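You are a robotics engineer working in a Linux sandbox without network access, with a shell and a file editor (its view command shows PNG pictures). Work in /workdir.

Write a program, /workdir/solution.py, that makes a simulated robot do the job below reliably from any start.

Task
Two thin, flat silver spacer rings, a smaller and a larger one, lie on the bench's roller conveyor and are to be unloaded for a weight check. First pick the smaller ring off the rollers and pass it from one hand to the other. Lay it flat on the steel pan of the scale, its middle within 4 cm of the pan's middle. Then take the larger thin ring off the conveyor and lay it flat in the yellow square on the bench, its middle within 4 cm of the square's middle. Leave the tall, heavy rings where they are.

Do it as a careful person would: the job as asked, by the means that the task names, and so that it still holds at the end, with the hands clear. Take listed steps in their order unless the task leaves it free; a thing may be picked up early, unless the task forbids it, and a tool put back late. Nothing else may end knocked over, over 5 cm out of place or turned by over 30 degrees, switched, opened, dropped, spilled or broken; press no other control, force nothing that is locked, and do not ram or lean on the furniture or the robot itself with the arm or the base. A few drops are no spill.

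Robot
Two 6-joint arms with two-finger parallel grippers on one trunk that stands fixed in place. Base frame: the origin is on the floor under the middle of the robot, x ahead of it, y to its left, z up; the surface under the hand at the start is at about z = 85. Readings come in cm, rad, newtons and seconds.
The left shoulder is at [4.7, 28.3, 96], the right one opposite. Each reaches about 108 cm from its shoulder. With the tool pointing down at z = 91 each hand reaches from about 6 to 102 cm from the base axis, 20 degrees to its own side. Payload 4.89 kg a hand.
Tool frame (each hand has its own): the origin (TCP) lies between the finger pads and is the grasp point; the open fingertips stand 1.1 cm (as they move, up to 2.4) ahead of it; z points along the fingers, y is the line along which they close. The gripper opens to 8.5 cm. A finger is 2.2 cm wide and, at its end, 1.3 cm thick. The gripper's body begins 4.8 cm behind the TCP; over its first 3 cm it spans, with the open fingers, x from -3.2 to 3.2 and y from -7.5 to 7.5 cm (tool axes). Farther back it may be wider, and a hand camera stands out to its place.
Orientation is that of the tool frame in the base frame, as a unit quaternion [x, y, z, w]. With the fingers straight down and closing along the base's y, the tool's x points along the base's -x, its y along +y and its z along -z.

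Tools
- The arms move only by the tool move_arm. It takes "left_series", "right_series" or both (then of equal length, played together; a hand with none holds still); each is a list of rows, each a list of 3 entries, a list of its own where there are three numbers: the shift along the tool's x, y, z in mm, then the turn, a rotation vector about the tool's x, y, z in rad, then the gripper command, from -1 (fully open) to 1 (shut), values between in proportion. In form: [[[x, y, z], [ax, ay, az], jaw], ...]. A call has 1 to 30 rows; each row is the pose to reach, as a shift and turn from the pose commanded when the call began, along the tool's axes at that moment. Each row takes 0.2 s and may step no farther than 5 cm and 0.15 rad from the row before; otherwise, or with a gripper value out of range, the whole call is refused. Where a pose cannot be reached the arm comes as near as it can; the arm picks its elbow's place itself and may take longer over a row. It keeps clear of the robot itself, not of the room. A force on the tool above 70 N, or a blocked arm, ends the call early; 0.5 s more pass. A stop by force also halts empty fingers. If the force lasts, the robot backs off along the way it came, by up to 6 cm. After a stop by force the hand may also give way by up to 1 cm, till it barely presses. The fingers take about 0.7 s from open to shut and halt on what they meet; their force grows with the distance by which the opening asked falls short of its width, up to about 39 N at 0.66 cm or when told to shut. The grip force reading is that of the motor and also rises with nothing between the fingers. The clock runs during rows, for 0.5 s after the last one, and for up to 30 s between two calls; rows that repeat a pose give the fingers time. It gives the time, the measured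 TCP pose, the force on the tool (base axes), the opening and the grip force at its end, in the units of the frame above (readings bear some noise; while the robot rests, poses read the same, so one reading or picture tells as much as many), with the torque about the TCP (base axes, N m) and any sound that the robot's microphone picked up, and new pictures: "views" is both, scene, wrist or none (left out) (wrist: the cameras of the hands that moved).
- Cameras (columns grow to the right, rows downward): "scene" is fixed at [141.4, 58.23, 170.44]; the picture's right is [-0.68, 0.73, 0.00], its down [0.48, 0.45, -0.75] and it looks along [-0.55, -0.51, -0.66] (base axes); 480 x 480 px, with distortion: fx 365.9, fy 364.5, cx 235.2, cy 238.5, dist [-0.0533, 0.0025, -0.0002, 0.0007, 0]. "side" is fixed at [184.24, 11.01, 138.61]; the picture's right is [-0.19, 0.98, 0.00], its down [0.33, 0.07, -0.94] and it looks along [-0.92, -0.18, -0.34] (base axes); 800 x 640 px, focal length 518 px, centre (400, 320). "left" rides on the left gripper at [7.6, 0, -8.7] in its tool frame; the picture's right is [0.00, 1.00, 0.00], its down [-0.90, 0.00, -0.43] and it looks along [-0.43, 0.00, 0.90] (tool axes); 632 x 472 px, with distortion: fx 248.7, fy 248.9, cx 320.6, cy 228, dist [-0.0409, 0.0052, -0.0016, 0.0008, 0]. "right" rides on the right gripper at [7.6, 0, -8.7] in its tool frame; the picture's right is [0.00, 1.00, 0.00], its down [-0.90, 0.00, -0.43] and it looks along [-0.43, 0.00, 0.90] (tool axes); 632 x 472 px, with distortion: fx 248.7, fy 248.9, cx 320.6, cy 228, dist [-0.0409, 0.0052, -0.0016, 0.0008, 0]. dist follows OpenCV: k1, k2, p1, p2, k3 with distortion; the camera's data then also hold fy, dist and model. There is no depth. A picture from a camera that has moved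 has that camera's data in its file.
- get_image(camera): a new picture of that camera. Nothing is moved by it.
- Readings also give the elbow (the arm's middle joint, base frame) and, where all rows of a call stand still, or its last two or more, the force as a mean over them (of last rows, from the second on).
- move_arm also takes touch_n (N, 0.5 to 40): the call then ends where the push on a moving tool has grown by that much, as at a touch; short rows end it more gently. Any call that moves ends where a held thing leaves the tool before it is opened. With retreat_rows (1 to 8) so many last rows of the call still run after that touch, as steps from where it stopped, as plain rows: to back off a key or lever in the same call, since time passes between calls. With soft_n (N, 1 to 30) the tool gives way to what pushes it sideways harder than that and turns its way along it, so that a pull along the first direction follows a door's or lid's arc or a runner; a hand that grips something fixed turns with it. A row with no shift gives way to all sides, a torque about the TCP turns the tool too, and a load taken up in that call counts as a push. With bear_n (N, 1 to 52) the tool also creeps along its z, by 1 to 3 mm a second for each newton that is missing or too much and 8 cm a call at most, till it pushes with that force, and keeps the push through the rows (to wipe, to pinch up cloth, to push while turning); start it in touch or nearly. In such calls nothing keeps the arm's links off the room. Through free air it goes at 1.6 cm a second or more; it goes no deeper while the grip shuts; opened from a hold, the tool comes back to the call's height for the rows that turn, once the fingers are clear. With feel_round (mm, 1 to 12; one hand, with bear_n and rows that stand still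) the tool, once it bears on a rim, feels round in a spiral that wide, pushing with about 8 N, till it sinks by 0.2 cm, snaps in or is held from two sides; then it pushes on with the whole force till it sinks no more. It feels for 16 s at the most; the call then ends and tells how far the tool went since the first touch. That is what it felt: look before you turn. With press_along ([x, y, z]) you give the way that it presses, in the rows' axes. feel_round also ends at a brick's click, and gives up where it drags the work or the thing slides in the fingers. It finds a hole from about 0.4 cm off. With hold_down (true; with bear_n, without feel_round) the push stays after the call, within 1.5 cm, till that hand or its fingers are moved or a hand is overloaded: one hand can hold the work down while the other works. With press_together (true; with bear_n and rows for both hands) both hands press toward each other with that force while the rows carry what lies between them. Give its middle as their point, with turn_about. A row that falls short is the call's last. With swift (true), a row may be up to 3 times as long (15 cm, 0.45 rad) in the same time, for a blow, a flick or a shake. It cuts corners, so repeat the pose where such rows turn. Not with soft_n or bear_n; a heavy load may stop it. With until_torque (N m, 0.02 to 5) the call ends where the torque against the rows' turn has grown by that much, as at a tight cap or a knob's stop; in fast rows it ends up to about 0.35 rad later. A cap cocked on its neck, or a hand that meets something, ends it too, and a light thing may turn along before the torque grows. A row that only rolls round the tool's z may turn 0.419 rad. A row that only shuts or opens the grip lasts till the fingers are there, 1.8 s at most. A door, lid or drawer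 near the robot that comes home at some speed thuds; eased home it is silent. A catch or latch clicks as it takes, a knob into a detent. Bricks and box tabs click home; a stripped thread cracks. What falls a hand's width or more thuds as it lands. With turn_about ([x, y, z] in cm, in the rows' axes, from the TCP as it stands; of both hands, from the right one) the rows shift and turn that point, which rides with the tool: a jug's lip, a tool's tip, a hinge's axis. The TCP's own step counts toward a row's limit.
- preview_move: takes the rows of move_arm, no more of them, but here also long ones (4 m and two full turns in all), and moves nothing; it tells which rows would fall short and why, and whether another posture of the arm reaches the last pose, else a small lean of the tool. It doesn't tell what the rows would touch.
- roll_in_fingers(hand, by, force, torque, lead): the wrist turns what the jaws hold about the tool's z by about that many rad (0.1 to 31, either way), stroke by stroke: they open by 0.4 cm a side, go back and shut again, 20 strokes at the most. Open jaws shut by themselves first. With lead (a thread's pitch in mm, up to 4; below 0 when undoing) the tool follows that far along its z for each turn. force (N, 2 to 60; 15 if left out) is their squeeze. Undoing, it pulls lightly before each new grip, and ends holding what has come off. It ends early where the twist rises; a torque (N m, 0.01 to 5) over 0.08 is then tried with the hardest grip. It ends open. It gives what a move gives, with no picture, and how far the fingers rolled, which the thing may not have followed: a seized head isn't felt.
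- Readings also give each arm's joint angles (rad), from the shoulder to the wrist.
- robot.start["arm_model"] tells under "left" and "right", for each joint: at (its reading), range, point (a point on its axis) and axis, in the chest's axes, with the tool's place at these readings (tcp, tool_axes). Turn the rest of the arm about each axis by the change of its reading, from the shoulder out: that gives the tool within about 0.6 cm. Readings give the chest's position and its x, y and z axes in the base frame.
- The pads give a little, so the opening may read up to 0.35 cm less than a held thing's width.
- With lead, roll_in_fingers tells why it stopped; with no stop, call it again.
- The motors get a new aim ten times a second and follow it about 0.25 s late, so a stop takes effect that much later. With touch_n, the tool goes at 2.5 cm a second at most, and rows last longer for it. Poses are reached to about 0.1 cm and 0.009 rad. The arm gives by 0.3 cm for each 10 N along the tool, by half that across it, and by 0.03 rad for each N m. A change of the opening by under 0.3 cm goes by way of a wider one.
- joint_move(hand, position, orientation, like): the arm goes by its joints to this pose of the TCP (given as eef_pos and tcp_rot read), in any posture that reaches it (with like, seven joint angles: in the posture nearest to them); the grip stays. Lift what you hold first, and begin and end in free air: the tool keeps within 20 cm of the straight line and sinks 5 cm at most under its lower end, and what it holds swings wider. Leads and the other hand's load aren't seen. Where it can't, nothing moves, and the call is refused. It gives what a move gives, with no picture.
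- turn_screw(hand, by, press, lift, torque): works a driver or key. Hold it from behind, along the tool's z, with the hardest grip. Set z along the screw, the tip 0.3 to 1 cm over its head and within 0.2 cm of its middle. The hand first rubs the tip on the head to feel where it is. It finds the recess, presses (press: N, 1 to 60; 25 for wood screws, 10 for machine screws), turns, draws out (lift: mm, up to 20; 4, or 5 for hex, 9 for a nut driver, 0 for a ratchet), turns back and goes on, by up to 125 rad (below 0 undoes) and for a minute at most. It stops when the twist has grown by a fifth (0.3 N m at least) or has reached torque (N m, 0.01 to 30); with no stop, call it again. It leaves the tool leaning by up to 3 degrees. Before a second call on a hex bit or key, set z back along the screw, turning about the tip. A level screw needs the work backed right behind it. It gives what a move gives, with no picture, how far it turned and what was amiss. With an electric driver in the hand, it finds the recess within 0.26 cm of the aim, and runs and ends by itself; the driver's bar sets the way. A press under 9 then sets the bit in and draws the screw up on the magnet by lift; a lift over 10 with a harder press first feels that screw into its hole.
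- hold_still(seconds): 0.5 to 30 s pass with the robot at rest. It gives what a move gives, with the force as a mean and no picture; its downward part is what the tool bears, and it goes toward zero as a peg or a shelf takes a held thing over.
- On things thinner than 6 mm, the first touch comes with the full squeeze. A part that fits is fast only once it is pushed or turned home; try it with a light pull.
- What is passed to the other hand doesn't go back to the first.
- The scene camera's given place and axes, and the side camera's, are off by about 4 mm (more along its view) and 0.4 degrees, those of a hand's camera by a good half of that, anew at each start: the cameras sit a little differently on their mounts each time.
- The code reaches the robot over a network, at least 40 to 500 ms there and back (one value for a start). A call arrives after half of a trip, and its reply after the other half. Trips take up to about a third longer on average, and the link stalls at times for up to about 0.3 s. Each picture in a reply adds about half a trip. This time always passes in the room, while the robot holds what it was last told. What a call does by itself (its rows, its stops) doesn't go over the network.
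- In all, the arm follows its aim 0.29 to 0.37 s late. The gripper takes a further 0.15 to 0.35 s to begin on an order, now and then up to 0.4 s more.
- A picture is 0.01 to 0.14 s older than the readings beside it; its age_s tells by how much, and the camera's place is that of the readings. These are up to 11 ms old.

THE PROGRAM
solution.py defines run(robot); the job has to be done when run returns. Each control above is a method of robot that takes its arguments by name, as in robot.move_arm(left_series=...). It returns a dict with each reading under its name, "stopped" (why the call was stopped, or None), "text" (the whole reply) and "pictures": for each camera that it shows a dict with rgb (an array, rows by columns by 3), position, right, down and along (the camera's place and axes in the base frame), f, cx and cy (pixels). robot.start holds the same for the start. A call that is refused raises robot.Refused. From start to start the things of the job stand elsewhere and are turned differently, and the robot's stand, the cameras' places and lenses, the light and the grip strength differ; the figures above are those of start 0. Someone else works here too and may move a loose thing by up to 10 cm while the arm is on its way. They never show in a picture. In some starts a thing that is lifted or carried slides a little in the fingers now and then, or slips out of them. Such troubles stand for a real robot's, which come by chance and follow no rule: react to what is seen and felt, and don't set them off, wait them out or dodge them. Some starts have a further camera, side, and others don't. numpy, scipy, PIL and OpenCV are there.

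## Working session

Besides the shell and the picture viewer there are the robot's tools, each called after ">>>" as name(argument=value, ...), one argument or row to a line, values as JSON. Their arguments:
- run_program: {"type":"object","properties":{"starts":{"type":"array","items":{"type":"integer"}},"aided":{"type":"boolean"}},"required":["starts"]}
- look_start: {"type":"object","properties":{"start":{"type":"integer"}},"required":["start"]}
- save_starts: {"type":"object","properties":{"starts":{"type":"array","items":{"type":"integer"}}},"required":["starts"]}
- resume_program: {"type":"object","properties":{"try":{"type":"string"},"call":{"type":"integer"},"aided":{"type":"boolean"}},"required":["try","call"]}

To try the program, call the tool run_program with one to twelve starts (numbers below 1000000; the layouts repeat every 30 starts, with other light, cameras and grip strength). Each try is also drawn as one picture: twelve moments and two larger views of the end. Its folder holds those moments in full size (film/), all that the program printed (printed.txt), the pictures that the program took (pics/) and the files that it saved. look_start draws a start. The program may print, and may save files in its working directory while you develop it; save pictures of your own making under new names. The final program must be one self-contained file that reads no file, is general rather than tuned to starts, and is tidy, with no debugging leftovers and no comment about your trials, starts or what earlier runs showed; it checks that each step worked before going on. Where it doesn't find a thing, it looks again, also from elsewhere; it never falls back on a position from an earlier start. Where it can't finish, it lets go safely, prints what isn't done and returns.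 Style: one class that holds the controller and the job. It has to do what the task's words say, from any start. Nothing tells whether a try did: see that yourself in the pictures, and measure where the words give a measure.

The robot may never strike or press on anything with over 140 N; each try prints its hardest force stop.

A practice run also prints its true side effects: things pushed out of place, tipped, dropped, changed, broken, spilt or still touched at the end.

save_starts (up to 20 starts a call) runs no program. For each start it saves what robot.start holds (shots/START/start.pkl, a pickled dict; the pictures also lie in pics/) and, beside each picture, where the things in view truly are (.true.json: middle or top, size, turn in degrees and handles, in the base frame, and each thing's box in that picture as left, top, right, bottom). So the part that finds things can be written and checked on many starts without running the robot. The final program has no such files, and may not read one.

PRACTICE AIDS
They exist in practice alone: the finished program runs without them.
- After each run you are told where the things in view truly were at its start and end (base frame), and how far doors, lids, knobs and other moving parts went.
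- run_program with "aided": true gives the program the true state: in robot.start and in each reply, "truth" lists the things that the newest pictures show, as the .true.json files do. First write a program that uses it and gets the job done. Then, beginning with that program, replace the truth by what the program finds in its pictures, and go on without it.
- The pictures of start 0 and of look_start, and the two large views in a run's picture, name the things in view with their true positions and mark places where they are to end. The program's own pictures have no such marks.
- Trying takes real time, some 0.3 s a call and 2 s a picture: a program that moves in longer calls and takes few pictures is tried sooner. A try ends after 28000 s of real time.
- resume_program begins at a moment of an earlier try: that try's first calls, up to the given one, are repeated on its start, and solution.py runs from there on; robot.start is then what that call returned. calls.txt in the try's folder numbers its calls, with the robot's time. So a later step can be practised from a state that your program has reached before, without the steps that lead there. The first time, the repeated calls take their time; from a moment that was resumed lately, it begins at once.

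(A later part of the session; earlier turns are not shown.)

>>> run_program(
  starts=[0,27,24,13,6,20],
  aided=true,
)

```text
start 0: the program ran to its end; ended at 149 s after 68 calls; force stops 0; side effects: none; picture: runs/010_start0/film.png
truly, at the start (base frame, cm): small spacer ring middle [91.5, 29.0, 91.4], turned -95.0 degrees; scale pan top [89.5, -53.5, 91.0], turned -90.0 degrees; large spacer ring middle [92.8, 45.8, 91.4], turned -97.0 degrees; yellow square top [84.0, -14.0, 85.0], turned -90.0 degrees; track start button middle [71.0, 8.7, 91.7], slid to -0.0 (shut 0.0, open 0.4); track stop button middle [76.5, 8.7, 91.7], slid to -0.0 (shut 0.0, open 0.4); track direction switch middle [83.5, 8.7, 92.3], turned to 0.0 degrees (shut 0.0, open 70.0)
truly, at the end (base frame, cm): small spacer ring middle [89.0, -53.4, 91.4], turned 177.0 degrees; scale pan top [89.5, -53.5, 91.0], turned -90.0 degrees; large spacer ring middle [92.8, 45.8, 91.4], turned -97.0 degrees; yellow square top [84.0, -14.0, 85.0], turned -90.0 degrees; twenty-eighth bench conveyor roller middle [89.0, 46.9, 89.4], turned to -0.0 degrees (shut 0.0, open 360.0); twenty-ninth bench conveyor roller middle [89.0, 42.4, 89.4], turned to 0.0 degrees (shut 0.0, open 360.0); twenty-seventh bench conveyor roller middle [89.0, 51.5, 89.4], turned to -0.0 degrees (shut 0.0, open 360.0); thirtieth bench conveyor roller middle [89.0, 37.8, 89.4], turned to -0.0 degrees (shut 0.0, open 360.0); twenty-sixth bench conveyor roller middle [89.0, 56.1, 89.4], turned to 0.0 degrees (shut 0.0, open 360.0); thirty-first bench conveyor roller middle [89.0, 33.2, 89.4], turned to -0.6 degrees (shut 0.0, open 360.0); twenty-fifth bench conveyor roller middle [89.0, 60.7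, 89.4], turned to 0.0 degrees (shut 0.0, open 360.0); thirty-second bench conveyor roller middle [89.0, 28.6, 89.4], turned to -0.0 degrees (shut 0.0, open 360.0); twenty-fourth bench conveyor roller middle [89.0, 65.2, 89.4], turned to 0.0 degrees (shut 0.0, open 360.0); thirty-third bench conveyor roller middle [89.0, 24.1, 89.4], turned to -0.0 degrees (shut 0.0, open 360.0); twenty-third bench conveyor roller middle [89.0, 69.8, 89.4], turned to 0.0 degrees (shut 0.0, open 360.0); thirty-fourth bench conveyor roller middle [89.0, 19.5, 89.4], turned to 0.0 degrees (shut 0.0, open 360.0)
truly, parts that move: track start button slides from 0 (shut) to 4 (open) mm: -0 at the start, -0 to -0 on the way, -0 at the end; track stop button slides from 0 (shut) to 4 (open) mm: -0 at the start, -0 to -0 on the way, -0 at the end; track direction switch turns from 0 (shut) to 70 (open) degrees: 0 at the start, 0 to 0 on the way, 0 at the end; track power switch turns from 0 (shut) to 70 (open) degrees: 70 at the start, 70 to 70 on the way, 70 at the end; track emergency switch slides from 0 (shut) to 8 (open) mm: 0 at the start, 0 to 0 on the way, 0 at the end; tare button slides from 0 (shut) to 2 (open) mm: -0 at the start, -0 to -0 on the way, -0 at the end; tool drawer slides from 0 (shut) to 380 (open) mm: 0 at the start, 0 to 0 on the way, 0 at the end; thirtieth bench conveyor roller turns from 0 (shut) to 360 (open) degrees: -0 at the start, -0 to -0 on the way, -0 at the end
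No clear grip on the large ring.
No clear grip on the large ring.
No clear grip on the large ring.
No clear grip on the large ring.
No clear grip on the large ring.
No clear grip on the large ring.
No clear grip on the large ring.
No clear grip on the large ring.
No clear grip on the large ring.
No clear grip on the large ring.
Giving up: the large ring could not be brought to its place
Not done: laying the large ring in the square

start 27: the program ran to its end; ended at 173 s after 81 calls; force stops 0; side effects: none; picture: runs/010_start27/film.png
truly, at the start (base frame, cm): small spacer ring middle [98.4, 32.6, 91.4], turned -114.0 degrees; scale pan top [89.5, -48.5, 91.0], turned -90.0 degrees; large spacer ring middle [87.6, 52.3, 91.4], turned 84.0 degrees; yellow square top [84.0, -9.0, 85.0], turned -90.0 degrees; track start button middle [71.0, 13.7, 91.7], slid to -0.0 (shut 0.0, open 0.4); track stop button middle [76.5, 13.7, 91.7], slid to -0.0 (shut 0.0, open 0.4); track direction switch middle [83.5, 13.7, 92.3], turned to 0.0 degrees (shut 0.0, open 70.0); thirty-second bench conveyor roller middle [89.0, 33.6, 89.4], turned to -0.0 degrees (shut 0.0, open 360.0); thirty-first bench conveyor roller middle [89.0, 38.2, 89.4], turned to -0.0 degrees (shut 0.0, open 360.0); thirty-third bench conveyor roller middle [89.0, 29.1, 89.4], turned to -0.0 degrees (shut 0.0, open 360.0); thirtieth bench conveyor roller middle [89.0, 42.8, 89.4], turned to -0.0 degrees (shut 0.0, open 360.0); tool drawer middle [57.2, -37.0, 72.0], slid to 0.0 (shut 0.0, open 38.0); thirty-fourth bench conveyor roller middle [89.0, 24.5, 89.4], turned to 0.0 degrees (shut 0.0, open 360.0)
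truly, at the end (base frame, cm): small spacer ring middle [89.6, -47.8, 91.4], turned 160.0 degrees; scale pan top [89.5, -48.5, 91.0], turned -90.0 degrees; large spacer ring middle [84.2, -8.1, 85.4], turned 111.0 degrees; yellow square top [84.0, -9.0, 85.0], turned -90.0 degrees; tare button middle [70.7, -56.0, 89.2], slid to -0.0 (shut 0.0, open 0.2); track start button middle [71.0, 13.7, 91.7], slid to -0.0 (shut 0.0, open 0.4); tool drawer middle [57.2, -37.0, 72.0], slid to 0.0 (shut 0.0, open 38.0); track stop button middle [76.5, 13.7, 91.7], slid to -0.0 (shut 0.0, open 0.4); thirtieth bench conveyor roller middle [89.0, 42.8, 89.4], turned to -0.0 degrees (shut 0.0, open 360.0); thirty-first bench conveyor roller middle [89.0, 38.2, 89.4], turned to -0.0 degrees (shut 0.0, open 360.0); twenty-ninth bench conveyor roller middle [89.0, 47.4, 89.4], turned to -0.6 degrees (shut 0.0, open 360.0); bench scale middle [87.2, -48.5, 88.0], turned -90.0 degrees; thirty-second bench conveyor roller middle [89.0, 33.6, 89.4], turned to -0.0 degrees (shut 0.0, open 360.0); twenty-eighth bench conveyor roller middle [89.0, 51.9, 89.4], turned to 0.5 degrees (shut 0.0, open 360.0)
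truly, parts that move: track start button slides from 0 (shut) to 4 (open) mm: -0 at the start, -0 to -0 on the way, -0 at the end; track stop button slides from 0 (shut) to 4 (open) mm: -0 at the start, -0 to -0 on the way, -0 at the end; track direction switch turns from 0 (shut) to 70 (open) degrees: 0 at the start, 0 to 0 on the way, 0 at the end; thirty-second bench conveyor roller turns from 0 (shut) to 360 (open) degrees: -0 at the start, -0 to -0 on the way, -0 at the end; thirty-first bench conveyor roller turns from 0 (shut) to 360 (open) degrees: -0 at the start, -0 to -0 on the way, -0 at the end; thirty-third bench conveyor roller turns from 0 (shut) to 360 (open) degrees: -0 at the start, -0 to -0 on the way, 0 at the end; thirtieth bench conveyor roller turns from 0 (shut) to 360 (open) degrees: -0 at the start, -0 to -0 on the way, -0 at the end; tool drawer slides from 0 (shut) to 380 (open) mm: 0 at the start, 0 to 0 on the way, 0 at the end
Both rings are in place.

start 24: the program ran to its end; ended at 276 s after 154 calls; force stops 0; side effects: none; picture: runs/010_start24/film.png
truly, at the start (base frame, cm): small spacer ring middle [69.3, 29.9, 91.4], turned 27.0 degrees; scale pan top [79.5, -48.5, 91.0], turned -90.0 degrees; large spacer ring middle [76.9, 51.5, 91.4], turned 75.0 degrees; yellow square top [74.0, -9.0, 85.0], turned -90.0 degrees; track start button middle [61.0, 13.7, 91.7], slid to -0.0 (shut 0.0, open 0.4); track stop button middle [66.5, 13.7, 91.7], slid to -0.0 (shut 0.0, open 0.4); track direction switch middle [73.5, 13.7, 92.3], turned to 0.0 degrees (shut 0.0, open 70.0); thirty-fourth bench conveyor roller middle [79.0, 24.5, 89.4], turned to -0.0 degrees (shut 0.0, open 360.0); thirty-third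 bench conveyor roller middle [79.0, 29.1, 89.4], turned to -0.0 degrees (shut 0.0, open 360.0); thirty-second bench conveyor roller middle [79.0, 33.6, 89.4], turned to -0.0 degrees (shut 0.0, open 360.0); track power switch middle [82.5, 13.7, 92.3], turned to 70.0 degrees (shut 0.0, open 70.0); thirty-first bench conveyor roller middle [79.0, 38.2, 89.4], turned to -0.0 degrees (shut 0.0, open 360.0); thirtieth bench conveyor roller middle [79.0, 42.8, 89.4], turned to -0.0 degrees (shut 0.0, open 360.0); twenty-ninth bench conveyor roller middle [79.0, 47.4, 89.4], turned to 0.0 degrees (shut 0.0, open 360.0); track emergency switch middle [92.0, 14.5, 93.9], slid to 0.0 (shut 0.0, open 0.8); twenty-eighth bench conveyor roller middle [79.0, 51.9, 89.4], turned to 0.0 degrees (shut 0.0, open 360.0)
truly, at the end (base frame, cm): small spacer ring middle [79.0, -48.3, 91.4], turned -5.0 degrees; scale pan top [79.5, -48.5, 91.0], turned -90.0 degrees; large spacer ring middle [73.8, -9.0, 85.4], turned 37.0 degrees; yellow square top [74.0, -9.0, 85.0], turned -90.0 degrees; tare button middle [60.7, -56.0, 89.2], slid to -0.0 (shut 0.0, open 0.2); thirtieth bench conveyor roller middle [79.0, 42.8, 89.4], turned to -0.0 degrees (shut 0.0, open 360.0); thirty-first bench conveyor roller middle [79.0, 38.2, 89.4], turned to -0.0 degrees (shut 0.0, open 360.0); twenty-ninth bench conveyor roller middle [79.0, 47.4, 89.4], turned to 0.1 degrees (shut 0.0, open 360.0); track start button middle [61.0, 13.7, 91.7], slid to -0.0 (shut 0.0, open 0.4); bench scale middle [77.2, -48.5, 88.0], turned -90.0 degrees; thirty-second bench conveyor roller middle [79.0, 33.6, 89.4], turned to -0.0 degrees (shut 0.0, open 360.0); twenty-eighth bench conveyor roller middle [79.0,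 51.9, 89.4], turned to -0.0 degrees (shut 0.0, open 360.0); thirty-third bench conveyor roller middle [79.0, 29.1, 89.4], turned to -0.0 degrees (shut 0.0, open 360.0); track stop button middle [66.5, 13.7, 91.7], slid to -0.0 (shut 0.0, open 0.4); twenty-seventh bench conveyor roller middle [79.0, 56.5, 89.4], turned to -0.0 degrees (shut 0.0, open 360.0); thirty-fourth bench conveyor roller middle [79.0, 24.5, 89.4], turned to -0.0 degrees (shut 0.0, open 360.0)
truly, parts that move: track start button slides from 0 (shut) to 4 (open) mm: -0 at the start, -0 to -0 on the way, -0 at the end; track stop button slides from 0 (shut) to 4 (open) mm: -0 at the start, -0 to -0 on the way, -0 at the end; track direction switch turns from 0 (shut) to 70 (open) degrees: 0 at the start, 0 to 0 on the way, 0 at the end; thirty-fourth bench conveyor roller turns from 0 (shut) to 360 (open) degrees: -0 at the start, -0 to -0 on the way, -0 at the end; thirty-third bench conveyor roller turns from 0 (shut) to 360 (open) degrees: -0 at the start, -0 to -0 on the way, -0 at the end; thirty-second bench conveyor roller turns from 0 (shut) to 360 (open) degrees: -0 at the start, -0 to -0 on the way, -0 at the end; track power switch turns from 0 (shut) to 70 (open) degrees: 70 at the start, 70 to 70 on the way, 70 at the end; thirty-first bench conveyor roller turns from 0 (shut) to 360 (open) degrees: -0 at the start, -0 to -0 on the way, -0 at the end
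The small ring has slipped out of the left hand.
The small ring has slipped out of the left hand.
The small ring has slipped out of the left hand.
The large ring has slipped out of the left hand.
The large ring has slipped out of the left hand.
The large ring is no longer where it was seen.
The large ring has slipped out of the left hand.
Both rings are in place.

start 13: the program ran to its end; ended at 242 s after 112 calls; force stops 0; side effects: none; picture: runs/010_start13/film.png
truly, at the start (base frame, cm): small spacer ring middle [89.3, 35.5, 91.4], turned 63.0 degrees; scale pan top [84.5, -43.5, 91.0], turned -90.0 degrees; large spacer ring middle [85.4, 57.7, 91.4], turned -100.0 degrees; yellow square top [79.0, -4.0, 85.0], turned -90.0 degrees
truly, at the end (base frame, cm): small spacer ring middle [84.5, -43.4, 91.4], turned 25.0 degrees; scale pan top [84.5, -43.5, 91.0], turned -90.0 degrees; large spacer ring middle [58.9, 4.0, 85.4], turned -131.0 degrees; yellow square top [79.0, -4.0, 85.0], turned -90.0 degrees; track start button middle [66.0, 18.7, 91.7], slid to -0.0 (shut 0.0, open 0.4); track stop button middle [71.5, 18.7, 91.7], slid to -0.0 (shut 0.0, open 0.4); track direction switch middle [78.5, 18.7, 92.3], turned to 0.0 degrees (shut 0.0, open 70.0); tare button middle [65.7, -51.0, 89.2], slid to -0.0 (shut 0.0, open 0.2); track power switch middle [87.5, 18.7, 92.3], turned to 70.0 degrees (shut 0.0, open 70.0); thirty-fourth bench conveyor roller middle [84.0, 29.5, 89.4], turned to 0.0 degrees (shut 0.0, open 360.0); bench scale middle [82.3, -43.5, 88.0], turned -90.0 degrees; tool drawer middle [52.2, -32.0, 72.0], slid to 0.0 (shut 0.0, open 38.0); thirty-third bench conveyor roller middle [84.0, 34.1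, 89.4], turned to -0.0 degrees (shut 0.0, open 360.0); track emergency switch middle [97.0, 19.5, 93.9], slid to 0.0 (shut 0.0, open 0.8); thirty-second bench conveyor roller middle [84.0, 38.7, 89.4], turned to -0.0 degrees (shut 0.0, open 360.0)
truly, parts that move: track direction switch turns from 0 (shut) to 70 (open) degrees: 0 at the start, 0 to 0 on the way, 0 at the end; track stop button slides from 0 (shut) to 4 (open) mm: -0 at the start, -0 to -0 on the way, -0 at the end; track start button slides from 0 (shut) to 4 (open) mm: -0 at the start, -0 to -0 on the way, -0 at the end; track power switch turns from 0 (shut) to 70 (open) degrees: 70 at the start, 70 to 70 on the way, 70 at the end; track emergency switch slides from 0 (shut) to 8 (open) mm: 0 at the start, 0 to 0 on the way, 0 at the end; tare button slides from 0 (shut) to 2 (open) mm: -0 at the start, -0 to -0 on the way, -0 at the end; tool drawer slides from 0 (shut) to 380 (open) mm: 0 at the start, 0 to 0 on the way, 0 at the end; thirtieth bench conveyor roller turns from 0 (shut) to 360 (open) degrees: -0 at the start, -0 to -0 on the way, -0 at the end
The small ring has slipped out of the right hand.
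The small ring is no longer where it was seen.
The large ring has slipped out of the left hand.
The large ring has slipped out of the left hand.
No clear grip on the large ring.
No clear grip on the large ring.
No clear grip on the large ring.
No clear grip on the large ring.
No clear grip on the large ring.
No clear grip on the large ring.
No clear grip on the large ring.
No clear grip on the large ring.
Giving up: the large ring could not be brought to its place
Not done: laying the large ring in the square

start 6: the program ran to its end; ended at 182 s after 92 calls; force stops 0; side effects: none; picture: runs/010_start6/film.png
truly, at the start (base frame, cm): small spacer ring middle [75.3, 23.5, 91.4], turned -162.0 degrees; scale pan top [84.5, -53.5, 91.0], turned -90.0 degrees; large spacer ring middle [80.0, 47.5, 91.4], turned 13.0 degrees; yellow square top [79.0, -14.0, 85.0], turned -90.0 degrees; track start button middle [66.0, 8.7, 91.7], slid to -0.0 (shut 0.0, open 0.4); track stop button middle [71.5, 8.7, 91.7], slid to -0.0 (shut 0.0, open 0.4); track direction switch middle [78.5, 8.7, 92.3], turned to 0.0 degrees (shut 0.0, open 70.0); thirty-third bench conveyor roller middle [84.0, 24.1, 89.4], turned to -0.0 degrees (shut 0.0, open 360.0); thirty-fourth bench conveyor roller middle [84.0, 19.5, 89.4], turned to -0.0 degrees (shut 0.0, open 360.0); thirty-second bench conveyor roller middle [84.0, 28.6, 89.4], turned to -0.0 degrees (shut 0.0, open 360.0); thirty-first bench conveyor roller middle [84.0, 33.2, 89.4], turned to -0.0 degrees (shut 0.0, open 360.0); thirtieth bench conveyor roller middle [84.0, 37.8, 89.4], turned to -0.0 degrees (shut 0.0, open 360.0); track power switch middle [87.5, 8.7, 92.3], turned to 70.0 degrees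 (shut 0.0, open 70.0); twenty-ninth bench conveyor roller middle [84.0, 42.4, 89.4], turned to -0.0 degrees (shut 0.0, open 360.0)
truly, at the end (base frame, cm): small spacer ring middle [84.5, -53.5, 91.4], turned 153.0 degrees; scale pan top [84.5, -53.5, 91.0], turned -90.0 degrees; large spacer ring middle [79.4, -13.8, 85.4], turned 43.0 degrees; yellow square top [79.0, -14.0, 85.0], turned -90.0 degrees; tare button middle [65.7, -61.0, 89.2], slid to -0.0 (shut 0.0, open 0.2); twenty-ninth bench conveyor roller middle [84.0, 42.4, 89.4], turned to 0.0 degrees (shut 0.0, open 360.0); thirtieth bench conveyor roller middle [84.0, 37.8, 89.4], turned to -0.0 degrees (shut 0.0, open 360.0); twenty-eighth bench conveyor roller middle [84.0, 46.9, 89.4], turned to 0.0 degrees (shut 0.0, open 360.0); thirty-first bench conveyor roller middle [84.0, 33.2, 89.4], turned to -0.0 degrees (shut 0.0, open 360.0); twenty-seventh bench conveyor roller middle [84.0, 51.5, 89.4], turned to 0.1 degrees (shut 0.0, open 360.0); bench scale middle [82.2, -53.5, 88.0], turned -90.0 degrees; thirty-second bench conveyor roller middle [84.0, 28.6, 89.4], turned to -0.1 degrees (shut 0.0, open 360.0); track start button middle [66.0, 8.7, 91.7], slid to -0.0 (shut 0.0, open 0.4); twenty-sixth bench conveyor roller middle [84.0, 56.1, 89.4], turned to 0.0 degrees (shut 0.0, open 360.0); thirty-third bench conveyor roller middle [84.0, 24.1, 89.4], turned to 0.0 degrees (shut 0.0, open 360.0); twenty-fifth bench conveyor roller middle [84.0, 60.7, 89.4], turned to 0.0 degrees (shut 0.0, open 360.0)
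truly, parts that move: track start button slides from 0 (shut) to 4 (open) mm: -0 at the start, -0 to -0 on the way, -0 at the end; track stop button slides from 0 (shut) to 4 (open) mm: -0 at the start, -0 to -0 on the way, -0 at the end; track direction switch turns from 0 (shut) to 70 (open) degrees: 0 at the start, 0 to 0 on the way, 0 at the end; thirty-third bench conveyor roller turns from 0 (shut) to 360 (open) degrees: -0 at the start, -0 to -0 on the way, 0 at the end; thirty-fourth bench conveyor roller turns from 0 (shut) to 360 (open) degrees: -0 at the start, -0 to 0.1 on the way, 0.1 at the end; thirty-second bench conveyor roller turns from 0 (shut) to 360 (open) degrees: -0 at the start, -0.1 to -0 on the way, -0.1 at the end; thirty-first bench conveyor roller turns from 0 (shut) to 360 (open) degrees: -0 at the start, -0 to -0 on the way, -0 at the end; thirtieth bench conveyor roller turns from 0 (shut) to 360 (open) degrees: -0 at the start, -0 to -0 on the way, -0 at the end
The small ring has slipped out of the left hand.
Both rings are in place.

start 20: the program ran to its end; ended at 285 s after 146 calls; force stops 0; side effects: none; picture: runs/010_start20/film.png
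truly, at the start (base frame, cm): small spacer ring middle [92.6, 38.8, 91.4], turned 62.0 degrees; scale pan top [84.5, -48.5, 91.0], turned -90.0 degrees; large spacer ring middle [75.0, 53.1, 91.4], turned 83.0 degrees; yellow square top [79.0, -9.0, 85.0], turned -90.0 degrees; track start button middle [66.0, 13.7, 91.7], slid to -0.0 (shut 0.0, open 0.4); track stop button middle [71.5, 13.7, 91.7], slid to -0.0 (shut 0.0, open 0.4); track direction switch middle [78.5, 13.7, 92.3], turned to 0.0 degrees (shut 0.0, open 70.0); thirty-third bench conveyor roller middle [84.0, 29.1, 89.4], turned to -0.0 degrees (shut 0.0, open 360.0); thirty-second bench conveyor roller middle [84.0, 33.6, 89.4], turned to -0.0 degrees (shut 0.0, open 360.0); thirty-fourth bench conveyor roller middle [84.0, 24.5, 89.4], turned to 0.0 degrees (shut 0.0, open 360.0); thirty-first bench conveyor roller middle [84.0, 38.2, 89.4], turned to -0.0 degrees (shut 0.0, open 360.0); thirtieth bench conveyor roller middle [84.0, 42.8, 89.4], turned to -0.0 degrees (shut 0.0, open 360.0); track power switch middle [87.5, 13.7, 92.3], turned to 70.0 degrees (shut 0.0, open 70.0); twenty-ninth bench conveyor roller middle [84.0, 47.4, 89.4], turned to -0.0 degrees (shut 0.0, open 360.0); twenty-eighth bench conveyor roller middle [84.0, 51.9, 89.4], turned to -0.0 degrees (shut 0.0, open 360.0); twenty-seventh bench conveyor roller middle [84.0, 56.5, 89.4], turned to -0.0 degrees (shut 0.0, open 360.0)
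truly, at the end (base frame, cm): small spacer ring middle [84.2, -48.5, 91.4], turned 32.0 degrees; scale pan top [84.5, -48.5, 91.0], turned -90.0 degrees; large spacer ring middle [79.4, -8.6, 85.4], turned 128.0 degrees; yellow square top [79.0, -9.0, 85.0], turned -90.0 degrees; tare button middle [65.7, -56.0, 89.2], slid to -0.0 (shut 0.0, open 0.2); track start button middle [66.0, 13.7, 91.7], slid to -0.0 (shut 0.0, open 0.4); thirtieth bench conveyor roller middle [84.0, 42.8, 89.4], turned to -6.1 degrees (shut 0.0, open 360.0); thirty-first bench conveyor roller middle [84.0, 38.2, 89.4], turned to -0.0 degrees (shut 0.0, open 360.0); twenty-ninth bench conveyor roller middle [84.0, 47.4, 89.4], turned to -0.0 degrees (shut 0.0, open 360.0); bench scale middle [82.2, -48.5, 88.0], turned -90.0 degrees; track stop button middle [71.5, 13.7, 91.7], slid to -0.0 (shut 0.0, open 0.4); thirty-second bench conveyor roller middle [84.0, 33.6, 89.4], turned to -0.0 degrees (shut 0.0, open 360.0); twenty-eighth bench conveyor roller middle [84.0, 51.9, 89.4], turned to 0.0 degrees (shut 0.0, open 360.0); thirty-third bench conveyor roller middle [84.0, 29.1, 89.4], turned to -0.0 degrees (shut 0.0, open 360.0); twenty-seventh bench conveyor roller middle [84.0, 56.5, 89.4], turned to 0.0 degrees (shut 0.0, open 360.0); thirty-fourth bench conveyor roller middle [84.0, 24.5, 89.4], turned to 0.0 degrees (shut 0.0, open 360.0)
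truly, parts that move: track start button slides from 0 (shut) to 4 (open) mm: -0 at the start, -0 to -0 on the way, -0 at the end; track stop button slides from 0 (shut) to 4 (open) mm: -0 at the start, -0 to -0 on the way, -0 at the end; track direction switch turns from 0 (shut) to 70 (open) degrees: 0 at the start, 0 to 0 on the way, 0 at the end; thirty-third bench conveyor roller turns from 0 (shut) to 360 (open) degrees: -0 at the start, -0 to -0 on the way, -0 at the end; thirty-second bench conveyor roller turns from 0 (shut) to 360 (open) degrees: -0 at the start, -0 to -0 on the way, -0 at the end; thirty-fourth bench conveyor roller turns from 0 (shut) to 360 (open) degrees: 0 at the start, 0 to 0 on the way, 0 at the end; thirty-first bench conveyor roller turns from 0 (shut) to 360 (open) degrees: -0 at the start, -0 to -0 on the way, -0 at the end; thirtieth bench conveyor roller turns from 0 (shut) to 360 (open) degrees: -0 at the start, -6.1 to -0 on the way, -6.1 at the end
The small ring has slipped out of the left hand.
The small ring has slipped out of the left hand.
The large ring has slipped out of the left hand.
The large ring has slipped out of the left hand.
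The large ring has slipped out of the left hand.
Both rings are in place.
```

```bash
cd /workdir && for s in 24 13 6 20; do echo "== $s"; grep -n -B4 -A4 "LOST" runs/010_start$s/log.txt | cut -c1-230; done
```

```text
== 24
24-[33.1] HOLD left 0.76 [ 0.12 -5.13  2.31] [-0.26  0.01 -0.97] small [69.18 30.27 94.43] tilt [0.12 0.35] s 0.00 ERR [-0.02  0.17  0.03] truetilt 0
25-[34.9]   move left [ 67.76  35.19 100.5 ] err [-0.04 -0.03 -0.1 ] 0.007 F [0.3, -0.1, -1.0] gap 1.44 el 1.778 
26-[37.5]   move left [ 46.23  35.04 100.65] err [-0.08  0.02  0.05] 0.005 F [-1.0, 0.0, -2.1] gap 1.4 el 2.288 
27-[40.3]   move left [47.26 10.05 94.45] err [0.19 3.52 1.15] 0.014 F [-0.2, 0.8, -1.4] gap 0.0 el 2.091 stopped in row 11 (left hand): the held thing left the tool; the commanded pose is now the
28:[40.3] LOST left [48.    4.98 92.11]
29-[41.8]   move left [ 47.27  10.18 103.15] err [0.01 0.13 0.15] 0.002 F [0.6, -0.2, -1.1] gap 0.0 el 1.953 
30-[44.1]   move left [ 48.57   4.46 102.95] err [ 0.08 -0.1  -0.05] 0.002 F [0.3, -0.6, 0.1] gap 8.52 el 1.745 
31-[44.1]   pic left ('small', array([47.2, 16.8, 85.4]), 0) ('large', array([76.9, 51.5, 91.4]), 0)
32-[44.1] near small [48.    4.98 85.  ] small [47.11 16.87 85.4 ] tilt [0. 0.] s 0.90 ERR [-0.09  0.07  0.  ] truetilt 0
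--
41-[53.1]   move left [47.5  22.43 89.13] err [ 0.01  0.12 -0.  ] 0.004 F [-0.4, 0.5, -0.7] gap 3.59 el 2.363 
42-[54.8]   move left [47.48 22.29 87.66] err [-0.01 -0.02  0.03] 0.007 F [-0.1, 0.0, -0.1] gap 3.59 el 2.375 
43-[56.5]   grip left F [0.5, -0.6, 0.2] gap 1.3 32.1 
44-[58.7]   move left [47.43 22.17 90.69] err [-0.06 -0.11  0.02] 0.002 F [0.6, 0.5, 0.1] gap 0.0 el 2.339 stopped in row 5 (left hand): the held thing left the tool; the commanded pose is now the 
45:[58.7] LOST left [47.1  16.78 88.42]
46-[60.4]   move left [ 47.27  22.28 103.16] err [-0.16  0.11  0.16] 0.002 F [0.0, 0.8, 0.6] gap 0.0 el 2.136 
47-[62.1]   move left [ 47.8   16.49 102.92] err [ 0.15  0.05 -0.08] 0.003 F [-0.7, 0.7, -0.1] gap 8.48 el 1.941 
48-[62.1]   pic left ('small', array([47. , 17. , 85.4]), 0) ('large', array([76.9, 51.5, 91.4]), 0)
49-[62.1] near small [47.1  16.78 85.  ] small [46.91 17.14 85.4 ] tilt [0. 0.] s 0.99 ERR [-0.09  0.14  0.  ] truetilt 0
--
60-[72.9] HOLD left 0.72 [ 0.14 -5.16  2.25] [-0.26  0.01 -0.97] small [46.86 17.54 88.37] tilt [0.23 0.27] s 0.00 ERR [-0.04  0.14 -0.03] truetilt 0
61-[74.2]   move left [47.3  22.6  93.33] err [-0.01 -0.09  0.09] 0.004 F [0.0, 0.2, -1.7] gap 1.2 el 2.311 
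62-[76.3]   move left [47.58  6.54 93.05] err [-0.14 -0.06 -0.19] 0.009 F [-0.3, 0.4, -1.4] gap 1.2 el 2.059 
63-[78.2]   move left [57.01 -3.74 94.32] err [0.16 0.12 0.08] 0.006 F [-0.2, -0.3, 0.2] gap 0.0 el 1.613 
64:[78.2] LOST left [57.48 -8.88 92.06]
65-[78.9]   move left [57.06 -3.69 94.26] err [ 0.05  0.05 -8.74] 0.000 F [0.9, 0.7, -1.0] gap 0.0 el 1.614 stopped in row 1 (left hand): the held thing left the tool; the commanded pose is now the 
66-[81.3]   move left [ 57.9   -9.27 102.98] err [-0.04  0.06 -0.02] 0.003 F [-0.3, -0.4, -0.4] gap 8.5 el 1.227 
67-[81.3]   pic left ('small', array([54.4, -5.3, 85.4]), 0) ('large', array([76.9, 51.5, 91.4]), 0)
68-[81.3] near small [57.48 -8.88 85.  ] small [54.38 -5.21 85.39] tilt [4.68 2.28] s 1.02 ERR [-0.02  0.09 -0.01] truetilt 0
--
128-[159.7]   pic left ('small', array([ 79. , -48.3,  91.4]), 0) ('large', array([76.8, 51.6, 94.3]), 0)
129-[159.7] HOLD left 0.71 [0.16 6.64 2.16] [-0. -0. -1.] large [76.63 51.74 94.25] tilt [0.21 0.13] s 0.00 ERR [-0.17  0.14 -0.05] truetilt 0
130-[161.1]   move left [77.9  45.18 97.33] err [-0.04 -0.06 -0.03] 0.004 F [-0.4, 0.0, -1.7] gap 1.46 el 1.274 
131-[163.6]   move left [57.37 44.81 97.41] err [10.53  0.08  0.05] 0.080 F [-0.7, -0.4, -0.1] gap 0.01 el 1.915 stopped in row 10 (left hand): the held thing left the tool; the commanded pose is now the
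132:[163.6] LOST left [57.12 51.45 95.27]
133-[164.9]   move left [ 57.36  44.75 103.03] err [-0.01 -0.06  0.03] 0.004 F [0.0, -1.1, 0.2] gap 0.01 el 1.82 
134-[166.3]   move left [ 57.71  51.6  103.23] err [-0.05  0.04  0.23] 0.003 F [0.2, -0.2, 0.5] gap 8.52 el 1.847 
135-[166.3]   pic left ('small', array([ 79. , -48.3,  91.4]), 0) ('large', array([70.4, 51. , 91.4]), 0)
136-[166.3] near large [57.12 51.45 85.  ] large [70.32 51.14 91.4 ] tilt [0. 0.] s 0.70 ERR [-0.08  0.14  0.  ] truetilt 0
--
150-[182.8] HOLD left 0.72 [-0.14 -6.29  2.13] [-0. -0. -1.] large [70.1  51.49 94.23] tilt [0.12 0.25] s 0.00 ERR [-0.1   0.09 -0.07] truetilt 0
151-[184.1]   move left [66.88 56.94 97.31] err [0.05 0.07 0.  ] 0.004 F [-0.1, 0.7, -1.3] gap 1.37 el 1.597 
152-[186.6]   move left [44.93 57.02 97.23] err [-0.04 -0.1  -0.08] 0.002 F [0.0, 0.2, -1.7] gap 1.37 el 2.154 
153-[191.1]   move left [48.35  7.79 93.49] err [0.07 0.08 0.38] 0.010 F [-0.2, -0.2, 1.1] gap 0.0 el 1.887 stopped in row 18 (left hand): the held thing left the tool; the commanded pose is now the
154:[191.1] LOST left [47.84  1.52 91.36]
155-[192.6]   move left [ 48.32   7.82 103.2 ] err [-0.03  0.03  0.2 ] 0.002 F [0.5, -0.2, -0.7] gap 0.0 el 1.73 
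156-[194.7]   move left [ 48.42   1.14 102.76] err [ 0.12  0.07 -0.24] 0.007 F [-0.3, 0.4, 0.3] gap 8.53 el 1.688 
157-[194.7]   pic left ('small', array([ 79. , -48.3,  91.4]), 0) ('large', array([48. , 12.5, 85.4]), 0)
158-[194.7] near large [47.84  1.52 85.  ] large [47.84 12.61 85.4 ] tilt [0. 0.] s 0.87 ERR [-0.16  0.11  0.  ] truetilt 0
--
175-[213.6]   move left [44.61 12.42 88.99] err [0.15 0.1  0.06] 0.003 F [0.1, -0.7, -0.5] gap 3.64 el 2.105 
176-[215.3]   move left [44.34 12.43 87.37] err [-0.12  0.11 -0.06] 0.005 F [0.1, -0.1, -0.2] gap 3.64 el 2.128 
177-[217.0]   grip left F [0.3, 0.1, 0.8] gap 1.36 31.9 
178-[218.5]   move left [44.35 12.34 90.3 ] err [ 0.   -0.09 -0.11] 0.002 F [-0.7, 0.4, 0.2] gap 0.0 el 2.093 
179:[218.5] LOST left [46.71 18.44 88.29]
180-[219.4]   move left [44.39 12.32 90.42] err [  0.04  -0.02 -12.58] 0.002 F [0.0, 0.0, -0.4] gap 0.0 el 2.089 stopped in row 2 (left hand): the held thing left the tool; the commanded pose is now the 
181-[221.1]   move left [ 47.31  18.07 103.23] err [ 0.04 -0.05  0.23] 0.006 F [0.2, -0.1, 0.1] gap 8.54 el 1.969 
182-[221.1]   pic left ('small', array([ 79. , -48.3,  91.4]), 0) ('large', array([46.4, 18.5, 85.4]), 0)
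183-[221.1] near large [46.71 18.44 85.  ] large [46.28 18.55 85.4 ] tilt [0. 0.] s 0.99 ERR [-0.12  0.05  0.  ] truetilt 0
== 13
44-[77.2]   pic right ('small', array([62.5, -4.3, 92. ]), 0) ('large', array([85.4, 57.7, 91.4]), 0)
45-[77.2] HOLD right 0.75 [0.32 5.31 1.5 ] [ 0.2  -0.01 -0.98] small [62.28 -4.25 92.53] tilt [ 0.37 -0.09] s 0.00 ERR [-0.22  0.05  0.53] truetilt 0
46-[79.1]   move right [62.86 -9.53 92.46] err [0.01 0.03 0.02] 0.006 F [-0.2, -1.3, -0.1] gap 1.19 el 1.391 
47-[81.9]   move right [ 77.63 -23.64  95.38] err [-0.   -0.17 -0.06] 0.005 F [0.0, -0.1, -0.4] gap 0.0 el 0.991 stopped in row 8 (right hand): the held thing left the tool; the commanded pose is now the
48:[81.9] LOST right [ 78.28 -18.34  93.95]
49-[83.4]   move right [ 77.74 -23.48 103.18] err [0.11 0.16 0.18] 0.000 F [0.6, 0.1, -0.3] gap 0.0 el 0.813 
50-[85.6]   move right [ 78.79 -18.29 102.88] err [-0.1  -0.15 -0.12] 0.003 F [0.0, -0.1, 0.4] gap 8.53 el 1.077 
51-[85.6]   pic right ('small', array([ 70.5, -11.1,  85.4]), 0) ('large', array([85.4, 57.7, 91.4]), 0)
52-[85.6] near small [ 78.28 -18.34  85.  ] small [ 70.01 -11.27  85.4 ] tilt [0. 0.] s 1.02 ERR [-0.49 -0.17  0.  ] truetilt 0
--
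103-[159.8]   move left [82.26 63.6  94.95] err [0.01 0.1  0.02] 0.004 F [-0.6, -0.2, -0.5] gap 3.67 el 0.99 
104-[161.8]   move left [82.3  63.54 93.42] err [ 0.05  0.04 -0.01] 0.004 F [0.4, -0.4, -0.8] gap 3.62 el 1.012 
105-[163.9]   grip left F [-1.1, 0.6, 0.3] gap 1.16 29.9 
106-[165.6]   move left [82.31 63.54 96.4 ] err [ 0.01  0.   -0.04] 0.002 F [0.6, 0.2, 0.9] gap 0.0 el 0.963 
107:[165.6] LOST left [85.57 57.78 94.37]
108-[166.6]   move left [82.31 63.56 96.38] err [ 0.    0.02 -6.62] 0.000 F [0.6, 0.2, -0.9] gap 0.0 el 0.963 stopped in row 1 (left hand): the held thing left the tool; the commanded pose is now the 
109-[168.3]   move left [ 87.61  58.11 104.02] err [-0.04 -0.08  0.02] 0.004 F [-0.7, -0.4, -0.1] gap 8.5 el 0.71 
110-[168.3]   pic left ('small', array([ 84.5, -43.4,  91.4]), 0) ('large', array([85.4, 57.9, 91.4]), 0)
111-[168.3] near large [85.57 57.78 91.  ] large [85.49 58.02 91.4 ] tilt [0. 0.] s 0.84 ERR [0.09 0.12 0.  ] truetilt 0
--
123-[186.1]   move left [82.31 63.81 97.16] err [ 0.06  0.03 -0.02] 0.004 F [-0.6, -0.1, -1.2] gap 1.2 el 0.944 
124-[189.4]   move left [49.93 63.71 97.1 ] err [-0.05 -0.17 -0.08] 0.004 F [-0.5, -0.4, 0.0] gap 1.2 el 1.981 
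125-[193.9]   move left [52.83 13.01 92.92] err [ 0.22 -0.01 -0.06] 0.006 F [0.5, -0.5, 0.1] gap 1.2 el 1.888 
126-[196.6]   move left [71.39  5.74 92.93] err [-8.78  3.47 -0.05] 0.053 F [-0.2, -0.5, 0.0] gap 0.0 el 1.222 stopped in row 9 (left hand): the held thing left the tool; the commanded pose is now the 
127:[196.6] LOST left [70.54 -0.58 90.94]
128-[198.3]   move left [ 71.41   6.07 103.05] err [0.02 0.33 0.05] 0.002 F [-0.5, 0.3, -1.1] gap 0.0 el 1.049 
129-[200.3]   move left [ 71.09  -1.1  103.02] err [ 0.01 -0.16  0.02] 0.006 F [0.9, -0.4, -0.5] gap 8.51 el 1.012 
130-[200.3]   pic left ('small', array([ 84.5, -43.4,  91.4]), 0) ('large', array([58.9,  4. , 85.4]), 0)
131-[200.3] near large [70.54 -0.58 85.  ] large [59.    4.02 85.4 ] tilt [0. 0.] s 0.59 ERR [0.1  0.02 0.  ] truetilt 0
== 6
22-[35.8]   move left [74.62 28.8  96.68] err [0.   0.07 0.01] 0.000 F [0.1, 0.0, -0.6] gap 1.42 el 1.599 
23-[35.8]   pic left ('small', array([75.2, 23.5, 94.4]), 0) ('large', array([80. , 47.5, 91.4]), 0)
24-[35.8] HOLD left 0.71 [ 0.09 -5.47  2.28] [-0.26  0.   -0.97] small [75.13 23.34 94.45] tilt [0.08 0.05] s 0.00 ERR [-0.07 -0.16  0.05] truetilt 0
25-[37.7]   move left [ 74.6   28.79 100.5 ] err [-0.02 -0.01 -0.04] 0.004 F [1.2, 0.0, 0.0] gap 0.0 el 1.548 
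26:[37.7] LOST left [75.12 23.32 98.28]
27-[38.5]   move left [ 74.65  28.8  100.46] err [ 0.05  0.01 -2.54] 0.002 F [1.0, 0.5, -1.1] gap 0.0 el 1.548 stopped in row 1 (left hand): the held thing left the tool; the commanded pose is now the 
28-[40.1]   move left [ 77.08  22.7  104.02] err [-0.09 -0.07  0.02] 0.004 F [0.1, -0.4, 0.3] gap 8.54 el 1.183 
29-[40.1]   pic left ('small', array([74.6, 25.3, 91.4]), 0) ('large', array([80. , 47.5, 91.4]), 0)
30-[40.1] near small [75.12 23.32 91.  ] small [74.48 25.2  91.4 ] tilt [0. 0.] s 0.91 ERR [-0.12 -0.1   0.  ] truetilt 0
== 20
24-[37.9] HOLD left 0.68 [ 0.07 -5.47  2.25] [-0.26  0.01 -0.97] small [92.58 38.61 94.4 ] tilt [-0.    0.16] s 0.00 ERR [ 0.08 -0.19  0.1 ] truetilt 0
25-[39.5]   move left [91.09 43.9  97.43] err [-0.03  0.01  0.01] 0.003 F [0.4, 0.5, -0.3] gap 1.22 el 1.004 
26-[43.4]   move left [51.48 43.41 97.48] err [0.14 0.08 0.06] 0.006 F [0.0, -0.2, -0.9] gap 1.16 el 2.251 
27-[46.5]   move left [51.96 13.69 94.18] err [-0.37  7.26  0.96] 0.017 F [-0.3, 0.7, 0.6] gap 0.01 el 2.063 stopped in row 13 (left hand): the held thing left the tool; the commanded pose is now the
28:[46.5] LOST left [52.72  8.26 91.96]
29-[48.2]   move left [ 52.12  13.91 103.05] err [0.16 0.22 0.05] 0.000 F [-0.9, 0.1, 0.0] gap 0.01 el 1.925 
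30-[50.5]   move left [ 53.18   7.73 102.88] err [-0.06 -0.15 -0.12] 0.005 F [-0.2, -0.3, 0.6] gap 8.54 el 1.7 
31-[50.5]   pic left ('small', array([52.7, 20.7, 85.4]), 0) ('large', array([75. , 53.1, 91.4]), 0)
32-[50.5] near small [52.72  8.26 85.  ] small [52.69 20.58 85.4 ] tilt [0. 0.] s 0.93 ERR [-0.01 -0.12  0.  ] truetilt 0
--
45-[65.1]   pic left ('small', array([52.6, 20.4, 88.4]), 1) ('large', array([75. , 53.1, 91.4]), 0)
46-[65.1] HOLD left 0.78 [ 0.12 -5.52  2.38] [-0.26 -0.01 -0.97] small [52.66 20.17 88.34] tilt [-0.05 -0.42] s 0.00 ERR [ 0.06 -0.23 -0.06] truetilt 1
47-[66.7]   move left [52.14 25.71 93.26] err [-0.08 -0.01 -0.02] 0.002 F [0.0, 0.3, -0.4] gap 1.34 el 2.231 
48-[69.0]   move left [52.51  9.75 93.36] err [-0.02  3.22  0.08] 0.003 F [-0.9, 0.9, -0.6] gap 0.01 el 2.005 stopped in row 8 (left hand): the held thing left the tool; the commanded pose is now the 
49:[69.0] LOST left [52.96  4.21 91.07]
50-[70.7]   move left [ 52.51   9.92 102.87] err [ 0.    0.17 -0.13] 0.003 F [0.0, 1.2, 0.4] gap 0.01 el 1.869 
51-[72.9]   move left [ 53.54   3.73 103.11] err [ 0.07 -0.07  0.11] 0.003 F [0.2, -0.6, -0.8] gap 8.48 el 1.625 
52-[72.9]   pic left ('small', array([52.7, 16.2, 85.4]), 0) ('large', array([75. , 53.1, 91.4]), 0)
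53-[72.9] near small [52.96  4.21 85.  ] small [52.6 16.  85.4] tilt [0. 0.] s 0.92 ERR [-0.1 -0.2  0. ] truetilt 0
--
122-[166.0] HOLD left 0.70 [ 0.21 -6.7   2.06] [ 0.    0.01 -1.  ] large [75.01 52.91 94.41] tilt [-0.27  0.09] s 0.00 ERR [ 0.21 -0.19  0.01] truetilt 0
123-[167.8]   move left [71.82 58.66 97.32] err [-0.03 -0.14 -0.01] 0.003 F [-0.4, 0.1, -1.2] gap 1.2 el 1.415 
124-[170.6]   move left [49.2  58.69 97.36] err [-0.02  0.15  0.03] 0.004 F [0.1, 0.0, -1.8] gap 1.2 el 2.039 
125-[173.2]   move left [50.04 36.62 95.46] err [-0.57 29.39  2.33] 0.050 F [0.7, 1.5, 0.3] gap 0.0 el 2.112 stopped in row 10 (left hand): the held thing left the tool; the commanded pose is now the
126:[173.2] LOST left [52.73 30.51 93.31]
127-[174.7]   move left [ 49.88  36.73 103.02] err [-0.16  0.11  0.02] 0.002 F [-0.2, -0.1, -0.3] gap 0.0 el 1.976 
128-[176.9]   move left [ 53.36  30.47 103.1 ] err [0.   0.11 0.1 ] 0.002 F [-0.3, -0.5, 0.6] gap 8.5 el 1.943 
129-[176.9]   pic left ('small', array([ 84.2, -48.5,  91.4]), 0) ('large', array([52.3, 42.9, 85.4]), 0)
130-[176.9] near large [52.73 30.51 85.  ] large [52.37 42.7  85.4 ] tilt [0. 0.] s 0.90 ERR [ 0.07 -0.2   0.  ] truetilt 0
--
143-[193.8]   pic left ('small', array([ 84.2, -48.5,  91.4]), 0) ('large', array([52.6, 43. , 88.3]), 0)
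144-[193.8] HOLD left 0.80 [-0.29 -6.68  1.99] [-0.    0.01 -1.  ] large [52.74 42.82 88.27] tilt [-0.17 -0.  ] s 0.00 ERR [ 0.14 -0.18 -0.03] truetilt 0
145-[195.4]   move left [49.16 48.46 93.15] err [0.01 0.02 0.1 ] 0.003 F [-0.4, -0.9, -1.0] gap 1.17 el 2.173 
146-[199.2]   move left [50.7   7.27 93.17] err [0.05 0.04 0.12] 0.007 F [0.3, -0.5, -0.6] gap 0.0 el 1.833 
147:[199.2] LOST left [53.03  1.02 91.14]
148-[200.2]   move left [50.72  7.24 93.22] err [ 0.02 -0.03 -9.78] 0.003 F [0.1, -0.4, -0.4] gap 0.0 el 1.829 stopped in row 2 (left hand): the held thing left the tool; the commanded pose is now the 
149-[202.8]   move left [ 53.52   0.67 102.9 ] err [-0.    0.08 -0.1 ] 0.003 F [0.2, -0.5, -0.6] gap 8.51 el 1.569 
150-[202.8]   pic left ('small', array([ 84.2, -48.5,  91.4]), 0) ('large', array([53. ,  2. , 85.4]), 0)
151-[202.8] near large [53.03  1.02 85.  ] large [52.89  1.77 85.4 ] tilt [0. 0.] s 1.00 ERR [-0.11 -0.23  0.  ] truetilt 0
--
161-[217.7]   pic left ('small', array([ 84.2, -48.5,  91.4]), 0) ('large', array([53.2,  1.9, 88.4]), 0)
162-[217.7] HOLD left 0.75 [-0.14 -6.66  2.07] [ 0.  0. -1.] large [53.18  1.72 88.38] tilt [-0.1   0.28] s 0.00 ERR [-0.02 -0.18 -0.02] truetilt 0
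163-[219.4]   move left [55.22  7.95 93.05] err [-0.1  -0.08 -0.02] 0.004 F [0.4, -0.4, -0.7] gap 1.44 el 1.738 
164-[222.2]   move left [78.11 -2.27 93.17] err [-0.   -0.01  0.1 ] 0.005 F [-0.1, 0.1, 0.7] gap 0.0 el 0.7 
165:[222.2] LOST left [79.37 -8.81 91.08]
166-[223.1]   move left [78.16 -2.27 93.15] err [ 0.05  0.   -9.85] 0.003 F [1.0, 0.1, 0.5] gap 0.0 el 0.7 stopped in row 1 (left hand): the held thing left the tool; the commanded pose is now the 
167-[225.5]   move left [ 76.57  -6.8  104.63] err [-0.05  0.1   0.07] 0.005 F [0.4, 0.4, -0.5] gap 8.46 el 0.831 
168-[225.5]   pic left ('small', array([ 84.2, -48.5,  91.4]), 0) ('large', array([75.1, -7.1, 85.4]), 0)
169-[225.5] near large [79.37 -8.81 85.  ] large [75.06 -7.31 85.4 ] tilt [0. 0.] s 1.01 ERR [-0.04 -0.21  0.  ] truetilt 0
```

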